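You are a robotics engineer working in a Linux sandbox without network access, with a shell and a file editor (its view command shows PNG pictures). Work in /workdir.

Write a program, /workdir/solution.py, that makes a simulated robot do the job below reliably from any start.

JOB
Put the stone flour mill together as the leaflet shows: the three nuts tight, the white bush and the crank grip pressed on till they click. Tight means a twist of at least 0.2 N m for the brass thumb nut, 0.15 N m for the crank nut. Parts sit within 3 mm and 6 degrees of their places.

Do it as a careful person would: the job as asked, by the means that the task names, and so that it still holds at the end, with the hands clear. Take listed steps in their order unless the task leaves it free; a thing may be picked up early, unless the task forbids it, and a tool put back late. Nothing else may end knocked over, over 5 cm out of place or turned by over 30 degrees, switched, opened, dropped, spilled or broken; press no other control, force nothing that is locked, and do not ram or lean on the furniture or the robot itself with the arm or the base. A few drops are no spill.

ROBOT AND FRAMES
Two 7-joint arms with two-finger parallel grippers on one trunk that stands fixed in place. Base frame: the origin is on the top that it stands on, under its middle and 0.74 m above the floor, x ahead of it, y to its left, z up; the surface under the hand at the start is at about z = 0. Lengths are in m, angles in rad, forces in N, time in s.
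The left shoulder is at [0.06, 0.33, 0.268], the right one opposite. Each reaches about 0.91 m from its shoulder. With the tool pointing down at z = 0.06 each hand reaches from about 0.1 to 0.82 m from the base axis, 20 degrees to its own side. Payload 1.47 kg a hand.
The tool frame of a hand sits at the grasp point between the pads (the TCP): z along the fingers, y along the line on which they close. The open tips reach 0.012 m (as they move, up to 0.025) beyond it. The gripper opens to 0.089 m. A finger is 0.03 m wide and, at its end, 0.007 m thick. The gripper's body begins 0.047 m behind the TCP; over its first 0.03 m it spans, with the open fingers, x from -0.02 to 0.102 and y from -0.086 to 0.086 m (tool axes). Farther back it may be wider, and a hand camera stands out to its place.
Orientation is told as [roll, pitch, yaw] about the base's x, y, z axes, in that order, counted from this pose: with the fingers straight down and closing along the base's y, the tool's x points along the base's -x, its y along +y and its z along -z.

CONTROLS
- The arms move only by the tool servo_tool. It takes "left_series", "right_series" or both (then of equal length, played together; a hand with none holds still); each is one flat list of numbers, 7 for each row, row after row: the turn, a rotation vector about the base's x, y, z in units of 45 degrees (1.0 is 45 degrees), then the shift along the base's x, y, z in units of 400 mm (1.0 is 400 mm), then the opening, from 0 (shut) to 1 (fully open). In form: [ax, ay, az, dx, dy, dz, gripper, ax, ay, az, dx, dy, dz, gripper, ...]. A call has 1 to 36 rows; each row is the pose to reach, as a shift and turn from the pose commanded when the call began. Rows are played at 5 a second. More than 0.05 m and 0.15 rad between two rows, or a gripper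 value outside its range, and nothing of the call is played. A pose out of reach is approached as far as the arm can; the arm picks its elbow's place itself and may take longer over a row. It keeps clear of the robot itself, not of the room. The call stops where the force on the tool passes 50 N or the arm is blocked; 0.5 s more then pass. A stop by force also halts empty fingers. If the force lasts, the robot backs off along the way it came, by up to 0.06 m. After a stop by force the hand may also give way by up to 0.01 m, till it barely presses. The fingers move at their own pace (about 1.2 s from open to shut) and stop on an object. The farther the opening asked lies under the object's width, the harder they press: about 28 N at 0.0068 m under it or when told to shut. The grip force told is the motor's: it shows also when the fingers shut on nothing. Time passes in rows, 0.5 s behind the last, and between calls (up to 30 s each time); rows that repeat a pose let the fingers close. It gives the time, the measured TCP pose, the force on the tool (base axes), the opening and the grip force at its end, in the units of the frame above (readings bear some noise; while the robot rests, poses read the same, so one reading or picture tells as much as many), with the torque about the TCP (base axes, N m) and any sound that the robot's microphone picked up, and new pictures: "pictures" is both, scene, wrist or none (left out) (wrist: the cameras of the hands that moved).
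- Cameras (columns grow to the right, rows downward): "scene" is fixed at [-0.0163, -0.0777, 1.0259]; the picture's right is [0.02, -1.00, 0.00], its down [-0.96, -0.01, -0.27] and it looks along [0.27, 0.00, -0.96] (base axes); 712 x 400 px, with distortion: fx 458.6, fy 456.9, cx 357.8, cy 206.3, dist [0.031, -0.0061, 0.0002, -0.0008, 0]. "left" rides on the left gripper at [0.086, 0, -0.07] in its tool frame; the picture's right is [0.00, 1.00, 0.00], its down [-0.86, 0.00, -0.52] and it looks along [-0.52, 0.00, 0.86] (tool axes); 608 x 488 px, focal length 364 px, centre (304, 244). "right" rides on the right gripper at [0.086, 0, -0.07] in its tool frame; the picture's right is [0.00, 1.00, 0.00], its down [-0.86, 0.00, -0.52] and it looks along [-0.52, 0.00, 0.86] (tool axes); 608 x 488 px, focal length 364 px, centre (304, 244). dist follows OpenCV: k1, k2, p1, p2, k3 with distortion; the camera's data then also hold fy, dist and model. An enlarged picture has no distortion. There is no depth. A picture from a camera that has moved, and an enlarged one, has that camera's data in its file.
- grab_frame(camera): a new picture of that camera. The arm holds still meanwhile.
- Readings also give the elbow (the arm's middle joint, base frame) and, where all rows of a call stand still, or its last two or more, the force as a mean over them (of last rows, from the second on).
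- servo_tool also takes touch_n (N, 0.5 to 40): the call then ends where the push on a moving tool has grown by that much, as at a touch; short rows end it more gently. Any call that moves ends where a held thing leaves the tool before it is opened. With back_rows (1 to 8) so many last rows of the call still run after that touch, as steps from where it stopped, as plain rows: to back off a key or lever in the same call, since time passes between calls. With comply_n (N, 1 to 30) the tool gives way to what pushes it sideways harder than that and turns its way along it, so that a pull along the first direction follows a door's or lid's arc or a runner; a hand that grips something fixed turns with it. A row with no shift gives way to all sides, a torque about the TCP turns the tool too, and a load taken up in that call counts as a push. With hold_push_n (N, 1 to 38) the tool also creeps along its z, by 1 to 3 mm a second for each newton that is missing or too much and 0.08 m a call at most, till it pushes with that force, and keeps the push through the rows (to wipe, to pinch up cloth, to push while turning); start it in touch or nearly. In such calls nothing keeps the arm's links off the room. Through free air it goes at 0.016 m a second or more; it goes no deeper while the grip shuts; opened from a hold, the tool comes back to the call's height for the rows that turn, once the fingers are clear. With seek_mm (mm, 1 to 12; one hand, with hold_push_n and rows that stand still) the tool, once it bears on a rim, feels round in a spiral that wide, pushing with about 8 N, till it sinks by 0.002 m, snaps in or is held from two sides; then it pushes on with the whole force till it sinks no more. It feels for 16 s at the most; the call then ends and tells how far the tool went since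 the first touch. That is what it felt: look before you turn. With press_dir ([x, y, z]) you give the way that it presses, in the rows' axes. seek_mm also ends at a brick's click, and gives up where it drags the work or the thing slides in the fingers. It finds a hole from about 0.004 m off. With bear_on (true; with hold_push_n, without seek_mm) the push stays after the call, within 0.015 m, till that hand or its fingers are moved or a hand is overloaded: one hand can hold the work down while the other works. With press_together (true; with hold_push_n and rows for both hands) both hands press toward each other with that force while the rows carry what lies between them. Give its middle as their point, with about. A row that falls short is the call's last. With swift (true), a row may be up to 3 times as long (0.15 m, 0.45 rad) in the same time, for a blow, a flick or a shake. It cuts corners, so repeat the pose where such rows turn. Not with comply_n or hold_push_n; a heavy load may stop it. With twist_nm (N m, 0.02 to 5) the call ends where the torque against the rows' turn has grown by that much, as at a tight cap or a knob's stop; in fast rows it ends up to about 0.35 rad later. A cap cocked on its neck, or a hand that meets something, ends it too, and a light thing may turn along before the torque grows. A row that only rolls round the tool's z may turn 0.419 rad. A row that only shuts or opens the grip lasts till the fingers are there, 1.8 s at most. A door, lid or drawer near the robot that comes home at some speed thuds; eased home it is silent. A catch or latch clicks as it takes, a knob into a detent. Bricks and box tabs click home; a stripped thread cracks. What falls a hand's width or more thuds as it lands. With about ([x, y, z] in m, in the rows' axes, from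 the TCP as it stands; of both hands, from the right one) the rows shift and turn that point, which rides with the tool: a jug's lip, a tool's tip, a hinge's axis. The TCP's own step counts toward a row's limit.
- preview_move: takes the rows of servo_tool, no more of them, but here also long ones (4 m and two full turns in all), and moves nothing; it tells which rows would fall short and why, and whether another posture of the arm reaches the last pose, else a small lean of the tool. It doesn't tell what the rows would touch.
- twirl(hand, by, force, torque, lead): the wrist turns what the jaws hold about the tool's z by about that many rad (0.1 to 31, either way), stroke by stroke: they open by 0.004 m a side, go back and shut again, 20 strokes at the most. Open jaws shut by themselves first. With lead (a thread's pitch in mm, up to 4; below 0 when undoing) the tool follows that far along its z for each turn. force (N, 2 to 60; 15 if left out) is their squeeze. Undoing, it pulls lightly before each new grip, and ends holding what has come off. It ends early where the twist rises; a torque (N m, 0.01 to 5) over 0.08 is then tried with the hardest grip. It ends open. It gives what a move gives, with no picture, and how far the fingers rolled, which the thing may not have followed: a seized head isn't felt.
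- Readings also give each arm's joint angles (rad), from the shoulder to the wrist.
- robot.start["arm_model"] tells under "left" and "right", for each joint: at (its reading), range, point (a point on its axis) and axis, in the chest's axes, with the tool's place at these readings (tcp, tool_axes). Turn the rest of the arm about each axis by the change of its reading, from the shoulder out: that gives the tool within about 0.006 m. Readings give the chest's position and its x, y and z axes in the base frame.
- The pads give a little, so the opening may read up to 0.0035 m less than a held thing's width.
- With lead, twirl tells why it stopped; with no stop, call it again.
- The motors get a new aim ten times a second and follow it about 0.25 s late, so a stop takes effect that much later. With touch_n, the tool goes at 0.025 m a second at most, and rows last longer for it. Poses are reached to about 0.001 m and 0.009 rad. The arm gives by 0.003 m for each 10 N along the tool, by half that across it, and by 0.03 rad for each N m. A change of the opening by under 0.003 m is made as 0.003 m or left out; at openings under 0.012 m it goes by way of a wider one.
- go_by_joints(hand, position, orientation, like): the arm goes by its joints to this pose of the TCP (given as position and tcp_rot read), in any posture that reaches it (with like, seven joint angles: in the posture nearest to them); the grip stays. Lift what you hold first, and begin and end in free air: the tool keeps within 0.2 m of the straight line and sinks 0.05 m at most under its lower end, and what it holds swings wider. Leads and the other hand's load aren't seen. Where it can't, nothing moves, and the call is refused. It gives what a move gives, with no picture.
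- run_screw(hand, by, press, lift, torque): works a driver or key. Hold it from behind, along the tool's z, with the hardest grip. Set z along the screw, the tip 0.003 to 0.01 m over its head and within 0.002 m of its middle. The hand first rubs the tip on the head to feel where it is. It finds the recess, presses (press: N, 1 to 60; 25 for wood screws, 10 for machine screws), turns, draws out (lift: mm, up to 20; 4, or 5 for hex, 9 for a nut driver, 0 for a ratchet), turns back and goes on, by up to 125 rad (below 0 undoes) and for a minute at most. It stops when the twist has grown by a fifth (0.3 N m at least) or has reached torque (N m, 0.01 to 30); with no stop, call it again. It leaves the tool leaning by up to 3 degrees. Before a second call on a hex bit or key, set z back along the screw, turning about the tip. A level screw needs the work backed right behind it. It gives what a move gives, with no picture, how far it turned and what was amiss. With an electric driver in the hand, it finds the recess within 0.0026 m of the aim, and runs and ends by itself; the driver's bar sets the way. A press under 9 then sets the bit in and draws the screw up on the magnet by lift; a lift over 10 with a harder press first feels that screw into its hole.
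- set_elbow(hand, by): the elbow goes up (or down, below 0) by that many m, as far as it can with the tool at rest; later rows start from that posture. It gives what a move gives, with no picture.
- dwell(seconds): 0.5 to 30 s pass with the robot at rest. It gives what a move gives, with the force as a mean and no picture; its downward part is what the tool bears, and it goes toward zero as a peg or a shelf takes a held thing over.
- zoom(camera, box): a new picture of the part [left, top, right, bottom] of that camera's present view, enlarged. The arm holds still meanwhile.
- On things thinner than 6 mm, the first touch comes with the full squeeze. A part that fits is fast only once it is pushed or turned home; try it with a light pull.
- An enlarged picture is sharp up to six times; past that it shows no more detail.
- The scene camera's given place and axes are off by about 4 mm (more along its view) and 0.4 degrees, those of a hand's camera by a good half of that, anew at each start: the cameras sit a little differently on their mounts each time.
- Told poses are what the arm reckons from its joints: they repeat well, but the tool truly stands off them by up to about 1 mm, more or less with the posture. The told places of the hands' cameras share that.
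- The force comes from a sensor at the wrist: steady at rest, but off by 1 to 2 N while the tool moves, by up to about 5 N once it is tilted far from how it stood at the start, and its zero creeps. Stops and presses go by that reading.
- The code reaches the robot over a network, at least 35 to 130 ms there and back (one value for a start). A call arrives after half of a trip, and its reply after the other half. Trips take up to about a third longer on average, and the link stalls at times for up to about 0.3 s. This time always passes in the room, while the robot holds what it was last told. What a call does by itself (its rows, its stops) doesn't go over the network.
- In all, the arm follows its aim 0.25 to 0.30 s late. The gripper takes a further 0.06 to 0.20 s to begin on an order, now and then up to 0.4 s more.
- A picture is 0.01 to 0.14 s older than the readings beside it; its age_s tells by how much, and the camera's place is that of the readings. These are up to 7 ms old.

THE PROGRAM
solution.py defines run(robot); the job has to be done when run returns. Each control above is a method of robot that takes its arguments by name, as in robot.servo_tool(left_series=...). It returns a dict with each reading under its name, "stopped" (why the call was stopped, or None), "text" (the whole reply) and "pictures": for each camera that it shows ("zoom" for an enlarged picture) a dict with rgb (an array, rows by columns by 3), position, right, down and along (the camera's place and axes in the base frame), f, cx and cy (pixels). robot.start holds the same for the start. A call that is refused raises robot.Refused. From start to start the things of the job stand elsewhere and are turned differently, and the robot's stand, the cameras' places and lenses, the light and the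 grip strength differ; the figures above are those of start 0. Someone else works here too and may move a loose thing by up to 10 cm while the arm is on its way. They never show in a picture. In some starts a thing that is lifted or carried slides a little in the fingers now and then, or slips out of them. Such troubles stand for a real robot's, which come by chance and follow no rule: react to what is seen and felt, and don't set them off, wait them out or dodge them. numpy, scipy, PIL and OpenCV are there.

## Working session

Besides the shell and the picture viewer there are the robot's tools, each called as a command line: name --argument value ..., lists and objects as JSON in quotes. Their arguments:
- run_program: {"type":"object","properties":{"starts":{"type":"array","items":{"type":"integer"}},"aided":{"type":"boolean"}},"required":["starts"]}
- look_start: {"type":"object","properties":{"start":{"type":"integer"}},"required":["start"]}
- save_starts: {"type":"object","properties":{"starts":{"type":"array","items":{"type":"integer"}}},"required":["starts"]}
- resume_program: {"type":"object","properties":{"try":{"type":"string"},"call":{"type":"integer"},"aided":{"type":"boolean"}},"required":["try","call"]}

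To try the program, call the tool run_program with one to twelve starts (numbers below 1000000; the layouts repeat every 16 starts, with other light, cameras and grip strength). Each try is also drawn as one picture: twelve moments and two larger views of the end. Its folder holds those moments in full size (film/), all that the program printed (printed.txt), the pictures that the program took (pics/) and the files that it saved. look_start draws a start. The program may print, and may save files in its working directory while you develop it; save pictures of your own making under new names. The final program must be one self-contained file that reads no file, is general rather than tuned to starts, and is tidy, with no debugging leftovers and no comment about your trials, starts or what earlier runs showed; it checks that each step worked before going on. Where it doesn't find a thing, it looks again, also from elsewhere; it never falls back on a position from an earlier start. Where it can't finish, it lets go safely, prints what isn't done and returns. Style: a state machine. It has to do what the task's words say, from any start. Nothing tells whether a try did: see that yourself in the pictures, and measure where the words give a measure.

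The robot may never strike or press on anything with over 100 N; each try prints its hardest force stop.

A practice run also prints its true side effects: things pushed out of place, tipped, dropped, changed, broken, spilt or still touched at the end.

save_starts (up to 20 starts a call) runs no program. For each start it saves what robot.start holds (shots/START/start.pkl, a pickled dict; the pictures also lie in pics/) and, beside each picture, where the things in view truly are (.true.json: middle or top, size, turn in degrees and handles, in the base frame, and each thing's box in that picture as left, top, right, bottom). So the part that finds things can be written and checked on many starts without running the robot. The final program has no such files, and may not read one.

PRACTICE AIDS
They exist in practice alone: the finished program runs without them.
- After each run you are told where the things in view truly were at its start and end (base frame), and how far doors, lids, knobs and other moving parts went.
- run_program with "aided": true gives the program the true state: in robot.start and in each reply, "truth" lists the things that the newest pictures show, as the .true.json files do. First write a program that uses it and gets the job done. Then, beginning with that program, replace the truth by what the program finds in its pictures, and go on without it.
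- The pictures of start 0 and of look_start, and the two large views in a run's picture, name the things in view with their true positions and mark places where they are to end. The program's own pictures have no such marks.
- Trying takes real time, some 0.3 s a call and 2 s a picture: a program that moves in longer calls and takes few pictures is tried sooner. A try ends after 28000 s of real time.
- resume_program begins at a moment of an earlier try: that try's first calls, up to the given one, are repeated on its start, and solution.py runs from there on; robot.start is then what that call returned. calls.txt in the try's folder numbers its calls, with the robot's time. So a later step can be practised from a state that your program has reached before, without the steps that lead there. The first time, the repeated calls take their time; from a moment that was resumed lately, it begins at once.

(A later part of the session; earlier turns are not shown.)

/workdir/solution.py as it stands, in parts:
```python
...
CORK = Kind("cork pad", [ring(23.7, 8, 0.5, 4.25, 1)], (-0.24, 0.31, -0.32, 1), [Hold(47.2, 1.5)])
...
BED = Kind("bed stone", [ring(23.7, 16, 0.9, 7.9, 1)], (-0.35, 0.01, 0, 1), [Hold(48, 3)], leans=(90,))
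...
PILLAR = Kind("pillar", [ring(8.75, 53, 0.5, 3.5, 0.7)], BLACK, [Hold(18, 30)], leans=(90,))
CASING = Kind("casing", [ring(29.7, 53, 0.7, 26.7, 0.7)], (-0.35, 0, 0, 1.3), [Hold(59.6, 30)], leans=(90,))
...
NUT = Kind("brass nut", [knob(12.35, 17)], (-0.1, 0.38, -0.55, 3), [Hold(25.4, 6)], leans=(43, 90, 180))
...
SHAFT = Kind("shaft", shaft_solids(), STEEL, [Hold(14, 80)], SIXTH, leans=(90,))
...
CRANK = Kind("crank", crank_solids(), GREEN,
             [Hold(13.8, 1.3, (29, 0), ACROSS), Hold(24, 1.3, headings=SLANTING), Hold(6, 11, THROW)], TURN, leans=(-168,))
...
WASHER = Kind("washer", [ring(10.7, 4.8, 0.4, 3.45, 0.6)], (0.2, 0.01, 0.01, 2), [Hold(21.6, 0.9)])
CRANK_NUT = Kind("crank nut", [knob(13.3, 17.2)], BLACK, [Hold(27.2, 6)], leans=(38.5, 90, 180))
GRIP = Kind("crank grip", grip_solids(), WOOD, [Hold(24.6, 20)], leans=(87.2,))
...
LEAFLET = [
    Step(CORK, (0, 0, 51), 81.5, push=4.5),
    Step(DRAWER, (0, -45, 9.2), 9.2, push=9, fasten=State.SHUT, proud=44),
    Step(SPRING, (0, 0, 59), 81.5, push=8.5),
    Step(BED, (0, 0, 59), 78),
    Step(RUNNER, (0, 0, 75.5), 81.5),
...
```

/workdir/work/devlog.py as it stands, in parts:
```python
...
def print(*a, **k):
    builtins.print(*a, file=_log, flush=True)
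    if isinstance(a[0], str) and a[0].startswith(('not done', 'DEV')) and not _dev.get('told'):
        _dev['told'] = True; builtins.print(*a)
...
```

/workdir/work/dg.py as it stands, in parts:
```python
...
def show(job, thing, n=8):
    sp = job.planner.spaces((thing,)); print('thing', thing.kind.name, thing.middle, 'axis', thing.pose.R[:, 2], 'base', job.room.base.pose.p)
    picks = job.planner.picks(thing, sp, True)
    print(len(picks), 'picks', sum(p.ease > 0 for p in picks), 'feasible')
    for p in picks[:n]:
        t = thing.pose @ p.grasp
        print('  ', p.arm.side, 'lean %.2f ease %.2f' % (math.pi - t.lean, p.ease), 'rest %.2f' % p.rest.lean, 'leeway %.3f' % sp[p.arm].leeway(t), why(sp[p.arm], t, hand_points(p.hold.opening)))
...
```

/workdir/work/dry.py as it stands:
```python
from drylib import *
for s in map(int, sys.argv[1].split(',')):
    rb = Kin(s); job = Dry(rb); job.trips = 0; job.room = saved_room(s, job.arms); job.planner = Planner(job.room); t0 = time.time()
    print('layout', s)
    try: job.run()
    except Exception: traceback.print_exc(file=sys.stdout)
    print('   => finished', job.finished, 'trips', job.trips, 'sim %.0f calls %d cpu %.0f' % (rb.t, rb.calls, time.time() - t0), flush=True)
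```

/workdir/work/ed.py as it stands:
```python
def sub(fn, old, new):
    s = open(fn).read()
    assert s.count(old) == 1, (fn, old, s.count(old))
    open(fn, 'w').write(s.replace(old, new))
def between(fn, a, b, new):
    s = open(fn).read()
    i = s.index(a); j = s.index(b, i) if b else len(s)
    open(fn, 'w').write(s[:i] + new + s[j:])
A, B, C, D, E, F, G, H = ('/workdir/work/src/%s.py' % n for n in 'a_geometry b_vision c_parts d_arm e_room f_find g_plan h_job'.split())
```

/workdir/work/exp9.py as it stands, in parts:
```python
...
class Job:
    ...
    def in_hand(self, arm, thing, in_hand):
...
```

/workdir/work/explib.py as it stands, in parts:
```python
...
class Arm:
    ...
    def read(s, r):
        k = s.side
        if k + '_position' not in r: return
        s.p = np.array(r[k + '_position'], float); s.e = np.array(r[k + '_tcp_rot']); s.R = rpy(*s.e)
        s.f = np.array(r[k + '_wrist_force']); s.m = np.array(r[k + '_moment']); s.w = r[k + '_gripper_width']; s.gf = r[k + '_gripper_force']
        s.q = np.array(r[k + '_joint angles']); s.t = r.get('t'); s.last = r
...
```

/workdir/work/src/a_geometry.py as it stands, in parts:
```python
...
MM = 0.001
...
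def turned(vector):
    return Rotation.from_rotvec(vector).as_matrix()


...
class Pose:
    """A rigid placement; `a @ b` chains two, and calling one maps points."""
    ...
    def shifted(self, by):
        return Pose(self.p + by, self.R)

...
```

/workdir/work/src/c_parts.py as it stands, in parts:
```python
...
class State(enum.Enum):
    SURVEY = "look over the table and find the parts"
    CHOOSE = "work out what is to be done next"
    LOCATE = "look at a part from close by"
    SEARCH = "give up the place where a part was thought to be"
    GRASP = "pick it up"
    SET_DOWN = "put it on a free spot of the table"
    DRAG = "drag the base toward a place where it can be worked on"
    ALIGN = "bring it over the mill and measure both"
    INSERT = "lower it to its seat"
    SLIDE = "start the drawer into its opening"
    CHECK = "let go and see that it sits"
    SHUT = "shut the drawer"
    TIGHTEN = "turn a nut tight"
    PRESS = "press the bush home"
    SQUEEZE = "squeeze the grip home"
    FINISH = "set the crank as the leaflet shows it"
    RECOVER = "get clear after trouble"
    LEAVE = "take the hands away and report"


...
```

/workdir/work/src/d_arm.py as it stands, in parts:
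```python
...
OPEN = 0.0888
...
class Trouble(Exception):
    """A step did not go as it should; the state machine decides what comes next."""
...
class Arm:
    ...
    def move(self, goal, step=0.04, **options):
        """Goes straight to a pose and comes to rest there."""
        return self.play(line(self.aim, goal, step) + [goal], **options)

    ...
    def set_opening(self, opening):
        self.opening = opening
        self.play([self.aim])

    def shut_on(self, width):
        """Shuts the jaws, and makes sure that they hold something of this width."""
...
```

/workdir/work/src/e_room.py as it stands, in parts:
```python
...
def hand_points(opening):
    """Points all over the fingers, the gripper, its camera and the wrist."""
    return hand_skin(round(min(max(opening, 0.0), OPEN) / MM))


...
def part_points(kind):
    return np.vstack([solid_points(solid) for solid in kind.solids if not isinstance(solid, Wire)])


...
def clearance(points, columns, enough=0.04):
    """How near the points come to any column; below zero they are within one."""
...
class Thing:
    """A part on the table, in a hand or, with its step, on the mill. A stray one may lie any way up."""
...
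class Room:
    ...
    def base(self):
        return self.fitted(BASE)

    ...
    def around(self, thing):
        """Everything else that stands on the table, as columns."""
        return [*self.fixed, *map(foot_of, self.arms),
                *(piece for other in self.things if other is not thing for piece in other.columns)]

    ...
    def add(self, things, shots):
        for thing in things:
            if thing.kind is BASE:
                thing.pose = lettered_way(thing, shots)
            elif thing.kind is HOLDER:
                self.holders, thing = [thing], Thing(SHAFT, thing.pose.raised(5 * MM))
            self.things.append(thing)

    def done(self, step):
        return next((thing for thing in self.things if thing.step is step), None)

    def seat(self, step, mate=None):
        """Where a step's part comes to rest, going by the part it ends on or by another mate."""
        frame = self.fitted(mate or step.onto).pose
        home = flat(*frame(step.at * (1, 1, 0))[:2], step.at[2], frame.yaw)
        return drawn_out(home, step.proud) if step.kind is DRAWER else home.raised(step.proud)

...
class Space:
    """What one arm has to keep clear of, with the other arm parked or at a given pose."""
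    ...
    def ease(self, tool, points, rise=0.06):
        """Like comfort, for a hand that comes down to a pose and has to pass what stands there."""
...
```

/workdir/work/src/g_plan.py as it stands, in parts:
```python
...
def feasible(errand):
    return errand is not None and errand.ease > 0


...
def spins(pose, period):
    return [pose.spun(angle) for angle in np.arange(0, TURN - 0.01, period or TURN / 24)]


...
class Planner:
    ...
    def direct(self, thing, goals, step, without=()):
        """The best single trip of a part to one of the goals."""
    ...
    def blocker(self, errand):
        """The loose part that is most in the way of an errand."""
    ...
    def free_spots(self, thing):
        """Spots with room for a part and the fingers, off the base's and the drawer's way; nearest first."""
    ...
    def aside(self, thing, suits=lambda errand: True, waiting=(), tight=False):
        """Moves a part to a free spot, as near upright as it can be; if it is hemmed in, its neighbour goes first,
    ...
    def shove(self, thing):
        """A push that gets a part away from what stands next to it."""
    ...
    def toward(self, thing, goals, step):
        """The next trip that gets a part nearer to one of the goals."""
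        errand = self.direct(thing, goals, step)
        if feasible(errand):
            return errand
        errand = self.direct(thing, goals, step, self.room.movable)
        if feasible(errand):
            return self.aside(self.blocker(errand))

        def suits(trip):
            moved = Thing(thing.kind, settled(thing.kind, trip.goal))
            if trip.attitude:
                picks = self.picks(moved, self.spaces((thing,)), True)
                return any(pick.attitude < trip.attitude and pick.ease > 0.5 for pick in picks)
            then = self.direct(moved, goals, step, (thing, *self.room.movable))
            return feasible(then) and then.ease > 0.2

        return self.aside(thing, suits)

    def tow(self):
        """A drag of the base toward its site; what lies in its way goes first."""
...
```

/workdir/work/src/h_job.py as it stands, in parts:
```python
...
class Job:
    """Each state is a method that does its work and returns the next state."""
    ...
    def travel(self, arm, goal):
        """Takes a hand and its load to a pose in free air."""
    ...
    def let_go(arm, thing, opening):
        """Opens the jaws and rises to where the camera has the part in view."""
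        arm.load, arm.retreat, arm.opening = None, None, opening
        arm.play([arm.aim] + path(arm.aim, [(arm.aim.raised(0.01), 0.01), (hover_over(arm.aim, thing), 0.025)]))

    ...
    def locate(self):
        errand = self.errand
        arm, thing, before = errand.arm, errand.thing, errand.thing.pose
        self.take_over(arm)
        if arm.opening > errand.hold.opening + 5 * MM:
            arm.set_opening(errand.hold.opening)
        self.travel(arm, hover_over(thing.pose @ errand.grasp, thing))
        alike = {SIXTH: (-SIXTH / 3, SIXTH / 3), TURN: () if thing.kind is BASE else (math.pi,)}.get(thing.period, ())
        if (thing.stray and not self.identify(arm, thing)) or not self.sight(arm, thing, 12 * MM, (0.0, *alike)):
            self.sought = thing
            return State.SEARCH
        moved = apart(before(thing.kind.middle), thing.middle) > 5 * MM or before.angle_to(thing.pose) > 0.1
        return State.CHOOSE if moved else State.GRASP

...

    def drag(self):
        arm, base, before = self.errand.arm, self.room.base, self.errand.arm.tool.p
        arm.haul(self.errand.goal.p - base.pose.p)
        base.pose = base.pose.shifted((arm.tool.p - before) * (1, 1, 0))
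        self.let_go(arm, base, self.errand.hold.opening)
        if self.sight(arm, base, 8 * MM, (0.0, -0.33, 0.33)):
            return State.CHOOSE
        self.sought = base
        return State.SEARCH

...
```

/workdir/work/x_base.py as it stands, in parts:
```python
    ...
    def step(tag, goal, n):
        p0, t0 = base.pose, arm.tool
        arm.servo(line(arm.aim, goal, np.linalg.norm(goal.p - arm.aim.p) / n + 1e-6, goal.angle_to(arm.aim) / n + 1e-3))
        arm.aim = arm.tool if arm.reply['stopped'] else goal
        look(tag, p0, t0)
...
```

```bash
cd /workdir/work; cat > t53.py <<'E'
import sys
sys.argv = ['x', '4', '1', 'wall', 'bridge']
exec(open('dry3.py').read())
n = 8; step = LEAFLET[8]
goals = spins(room.seat(step), step.period)
e = planner.direct(thing, goals, step); print('direct', e and e.ease)
e = planner.direct(thing, goals, step, room.movable); print('direct w/o movable', e and e.ease)
if e:
    b = planner.blocker(e); print('blocker', b.kind.name, b.middle); show(job, b, 3); print(planner.aside(b))
print(len(planner.free_spots(thing)), 'spots')
E
python3 t53.py | cut -c1-170;  timeout 500 python3 dry3.py 1,7 1 wall washer,bush,"bed stone" -v | cut -c1-190
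```

```text
4 bridge       [0.237 0.099] lean 0 base [0.35 0.03] NO WAY [] cpu 4
Counter({'NO WAY': 1})
direct None
direct w/o movable 1.1555724166294234
blocker washer [0.272 0.06  0.002]
thing washer [0.272 0.06  0.002] axis [-0.  0.  1.] base [ 0.351  0.034 -0.   ]
336 picks 0 feasible
   left lean 0.00 ease -0.02 rest 0.00 leeway 0.293 hand(pt [15. 26. 24.] col [0.24 0.1 ] top 0.01)=-0.73 q7=-0.02
   right lean 0.00 ease -0.17 rest 0.00 leeway 0.188 hand(pt [-19. -69. -57.] col [0.35 0.03] top 0.10)=-1.13 q7^=-0.17
   right lean 0.20 ease -0.04 rest 0.00 leeway 0.182 hand(pt [ 19. -69. -46.] col [0.35 0.03] top 0.10)=-1.44 q7=-0.04
None
90 spots
1 bed stone    [0.285 0.057] lean 90 base [0.36 0.02] NO WAY [] cpu 2
thing bed stone [0.285 0.057 0.024] axis [-0.99   0.142  0.   ] base [ 0.359  0.025 -0.   ]
62 picks 0 feasible
   right lean 0.00 ease -0.01 rest 1.57 leeway 0.199 hand(pt [-15. -30.  -2.] col [0.36 0.02] top 0.05)=-0.66 q7=-0.01
   right lean 1.05 ease -0.03 rest 0.00 leeway 0.154 hand(pt [15. 32. 20.] col [0.3  0.02] top 0.03)=-0.03 q7=0.07
   now 0.5 base yaw -87 in base [-36. -72.  24.] ways [70, 80, 90]
   push 80 right lean 0.6 hand(pt [-15.   7.  24.] col [0.31 0.02] top 0.04)=0.61 table=1.40
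   push 80 left lean 0.6 hand(pt [-15.   7.  24.] col [0.31 0.02] top 0.04)=0.61 q6=0.88
   push 80 left lean 0.6 q7=0.61 hand(pt [15. -7. 24.] col [0.31 0.02] top 0.04)=0.64
1 bush         [0.419 0.1  ] lean 60 base [0.36 0.02] NO WAY [] cpu 5
thing bush [0.419 0.1   0.012] axis [-0.789 -0.367  0.492] base [ 0.359  0.025 -0.   ]
66 picks 0 feasible
   left lean 1.05 ease -0.10 rest 0.00 leeway 0.343 hand(pt [-19.  48. -69.] col [0.36 0.02] top 0.11)=-2.72 q7=-0.10
   right lean 1.05 ease -0.16 rest 0.00 leeway 0.234 hand(pt [-19.  48. -69.] col [0.36 0.02] top 0.11)=-2.72 q7=-0.16
   now 4.5 base yaw -87 in base [-72.  64.  12.] ways [20, 30, 40, 50, 60, 70, 80, 90, 100, 110, 120, 130]
   push 110 left lean 0.6 hand(pt [ 27.  50. -68.] col [0.54 0.03] top 0.06)=0.32 table=1.40
   push 100 left lean 0.6 hand(pt [  38.   50. -100.] col [0.54 0.02] top 0.08)=0.30 table=1.40
   push 110 right lean 0.6 hand(pt [ 27.  50. -68.] col [0.54 0.03] top 0.06)=0.32 table=1.40
1 washer       [0.428 0.005] lean 0 base [0.36 0.02] NO WAY [] cpu 7
thing washer [0.428 0.005 0.002] axis [0. 0. 1.] base [ 0.359  0.025 -0.   ]
336 picks 0 feasible
   left lean 0.00 ease -0.09 rest 0.00 leeway 0.340 hand(pt [ 19. -69. -46.] col [0.36 0.02] top 0.11)=-2.56 q7=-0.09
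   right lean 0.00 ease -0.16 rest 0.00 leeway 0.332 hand(pt [ 19.  69. -46.] col [0.36 0.02] top 0.11)=-2.71 q7=-0.16
   now 12.5 base yaw -87 in base [23. 68.  2.] ways [0, 10, 20, 30, 270, 280, 290, 300, 310, 320, 330, 340, 350]
   push 330 right lean 0.2 hand(pt [  5.  50. -47.] col [0.36 0.02] top 0.11)=-2.67 q7^=-0.00
   push 280 right lean 0.4 hand(pt [ 27.  50. -47.] col [0.36 0.02] top 0.11)=-2.68 q6^=-0.00
   push 330 left lean 0.4 hand(pt [ 19. -28. -46.] col [0.36 0.02] top 0.11)=-2.71 q6^=-0.00
7 bush         [ 0.408 -0.111] lean 180 base [ 0.35 -0.07] NO WAY [] cpu 8
thing bush [ 0.408 -0.111  0.008] axis [ 0.  0. -1.] base [ 0.351 -0.072  0.   ]
480 picks 0 feasible
   right lean 1.05 ease -0.01 rest 1.57 leeway 0.473 hand(pt [ 15. -36.  13.] col [ 0.35 -0.07] top 0.05)=-1.62 q7=-0.01
   right lean 1.05 ease -0.01 rest 1.57 leeway 0.469 links(pt [ 0.57 -0.22  0.21] col [ 0.58 -0.26] top 0.24)=-4.87 hand(pt [ 0. 35.  5.] col [ 0.45 -0.07] top 0.03)=-0.88
   now 2.9 base yaw -97 in base [32. 61.  8.] ways [0, 270, 280, 290, 300, 310, 320, 330, 340, 350]
   push 290 right lean 0.4 hand(pt [ 27.  28. -58.] col [ 0.35 -0.07] top 0.11)=-2.73 q6^=-0.01
   push 340 right lean 0.6 hand(pt [-15. -14.   5.] col [ 0.35 -0.07] top 0.05)=-2.77 q6^=-0.03
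   push 280 left lean 0.2 hand(pt [ 16. -50. -47.] col [ 0.35 -0.07] top 0.11)=-2.73 q7^=-0.03
Counter({'NO WAY': 4, 'ok': 2})
```

```bash
cd /workdir/work; python3 - <<'E'
from ed import *
sub(G, '''        errand = self.direct(thing, goals, step, self.room.movable)
        if feasible(errand):
            return self.aside(self.blocker(errand))

''', '''        errand = self.direct(thing, goals, step, self.room.movable)

''')
sub(G, '''        return self.aside(thing, suits)

    def tow(''', '''        return feasible(errand) and self.aside(self.blocker(errand)) or self.aside(thing, suits)

    def tow(''')
sub(C, '''    DRAG = "drag''', '''    SHOVE = "push it out to where it can be picked up"
    DRAG = "drag''')
sub(H, '''        self.sought = thing
        arm.shut_on(hold.width)
''', '''        if hold is PUSHER:
            return State.SHOVE
        self.sought = thing
        arm.shut_on(hold.width)
''')
sub(H, '''    def drag(self):''', '''    def shove(self):
        arm, thing, before = self.errand.arm, self.errand.thing, self.errand.arm.tool.p
        arm.move(self.errand.goal @ self.errand.grasp, 4 * MM, touch_n=6)
        thing.pose, thing.stray = thing.pose.shifted((arm.tool.p - before) * (1, 1, 0)), True
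        self.let_go(arm, thing, PUSHER.opening)
        return State.CHOOSE

    def drag(self):''')
E
cat > inject.py <<'E'
# ---- development harness: drops made on purpose
_SURVEYS, _LIMIT = 18, 6000
_align = Job.align
def _dropping_align(self):
    n = LEAFLET.index(self.step); seed = int(os.getcwd().split('start')[-1])
    rng = np.random.default_rng([seed, n]); done = self.__dict__.setdefault('dropped', set())
    odds = {SHAFT: 0.45, CRANK: 0.55, GRIP: 0.5, WASHER: 0.4, CRANK_NUT: 0.4, CORK: 0.1, PILLAR: 0.12, NUT: 0.18, BED: 0.15, CASING: 0.15}.get(self.step.kind, 0.25)
    if n in done or rng.random() > odds: return _align(self)
    done.add(n); arm, thing = self.errand.arm, self.errand.thing; space = Space(self.room, arm, (thing,))
    near = rng.random() < 0.45; pts = np.vstack([hand_points(OPEN), arm.in_hand(part_points(thing.kind))])
    for _ in range(300):
        at = self.room.base.pose.p + rng.uniform(-0.16, 0.16, 3) if near else arm.aim.p + rng.normal(size=3) * 0.03
        tool = Pose((*at[:2], arm.aim.p[2] + rng.uniform(0.01, 0.11)), arm.aim.R @ turned((rng.normal() * 0.15, rng.normal() * 0.45, 0)))
        below = Thing(thing.kind, tool @ arm.in_hand).outline
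        if space.ease(tool, pts) > 0.5 and clearance(below, self.room.around(thing)) > 0.004 and (not near or clearance(below, self.room.base.columns) < 0.035): break
    else: return _align(self)
    self.travel(arm, tool); arm.set_opening(min(arm.width + 0.02, OPEN)); arm.gripped = 1.0
    print('    DROPPED', thing.kind.name, 'near' * near, thing.middle / MM, 'lean %.2f' % thing.pose.lean)
    raise Trouble('dropped on purpose')
Job.align = _dropping_align
E
cat build.py; python3 build.py devlog.py inject.py; timeout 500 python3 dry.py 3,7 2>&1 | tail -30
```

```text
#!/usr/bin/env python3
"""build.py [extra files...] -> /workdir/solution.py"""
import sys, glob, os
here = os.path.dirname(os.path.abspath(__file__))
text = ''.join(open(f).read() for f in sorted(glob.glob(here + '/src/*.py')))
for f in sys.argv[1:]:
    text += '\n\n' + open(os.path.join(here, f)).read()
open('/workdir/solution.py', 'w').write(text)
print(len(text.splitlines()), 'lines')
2772 lines
layout 3
   cork pad: base right from [ 0.35 -0.08] to (array([ 0.32, -0.05]), 114) ease 1.24 w 8 lean 0.00 cpu 2
   cork pad: base right from [ 0.31 -0.05] to (array([ 0.3 , -0.03]), 114) ease 1.24 w 8 lean 0.00 cpu 1
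   cork pad: cork pad left from [0.16 0.27] to (array([0.25, 0.22]), 0) ease 1.12 w 47 lean 0.60 cpu 1
   drawer: casing right from [0.42 0.08] to (array([0.34, 0.17]), 30) ease 1.24 w 60 lean 0.00 cpu 0
   lid: lid right from [ 0.19 -0.4 ] to (array([ 0.23, -0.25]), 60) ease 1.17 w 59 lean 0.40 cpu 0
   lid: lid left from [ 0.23 -0.25] to SEAT ease 0.26 w 59 lean 0.00 cpu 0
   bush: bush right from [ 0.27 -0.4 ] to SEAT ease 0.42 w 27 lean 0.00 cpu 0
   crank nut: crank nut right from [0.26 0.09] to (array([0.28, 0.12]), -30) ease 1.09 w 27 lean 0.40 cpu 1
   crank grip: crank grip left from [0.36 0.26] to (array([0.34, 0.18]), 71) ease 1.21 w 38 lean 0.00 cpu 0
   crank grip: crank grip left from [0.34 0.2 ] to (array([0.55, 0.14]), 60) ease 0.57 w 25 lean 0.60 cpu 1
   => finished True trips 27 sim 661 calls 399 cpu 17
layout 7
   cork pad: cork pad right from [ 0.12 -0.01] to (array([0.12, 0.09]), -30) ease 0.86 w 47 lean 0.40 cpu 1
   drawer: casing left from [ 0.23 -0.05] to (array([ 0.25, -0.22]), 0) ease 1.03 w 60 lean 0.00 cpu 0
   drawer: drawer right from [ 0.08 -0.14] to (array([0.14, 0.13]), 120) ease 0.24 w 4 lean 0.20 cpu 0
   bed stone: bed stone left from [0.2  0.28] to (array([0.23, 0.22]), -30) ease 1.17 w 48 lean 0.40 cpu 0
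   pillar: pillar right from [ 0.48 -0.14] to SEAT ease 0.36 w 18 lean 0.00 cpu 0
   brass nut: brass nut right from [ 0.2  -0.31] to (array([ 0.25, -0.23]), 0) ease 1.16 w 25 lean 0.40 cpu 0
   crank grip: crank grip left from [0.23 0.13] to (array([0.27, 0.11]), -174) ease 1.19 w 38 lean 0.00 cpu 0
   crank grip: crank grip right from [0.25 0.1 ] to (array([0.38, 0.07]), -30) ease 0.52 w 25 lean 0.60 cpu 1
   => finished True trips 26 sim 708 calls 416 cpu 15
```

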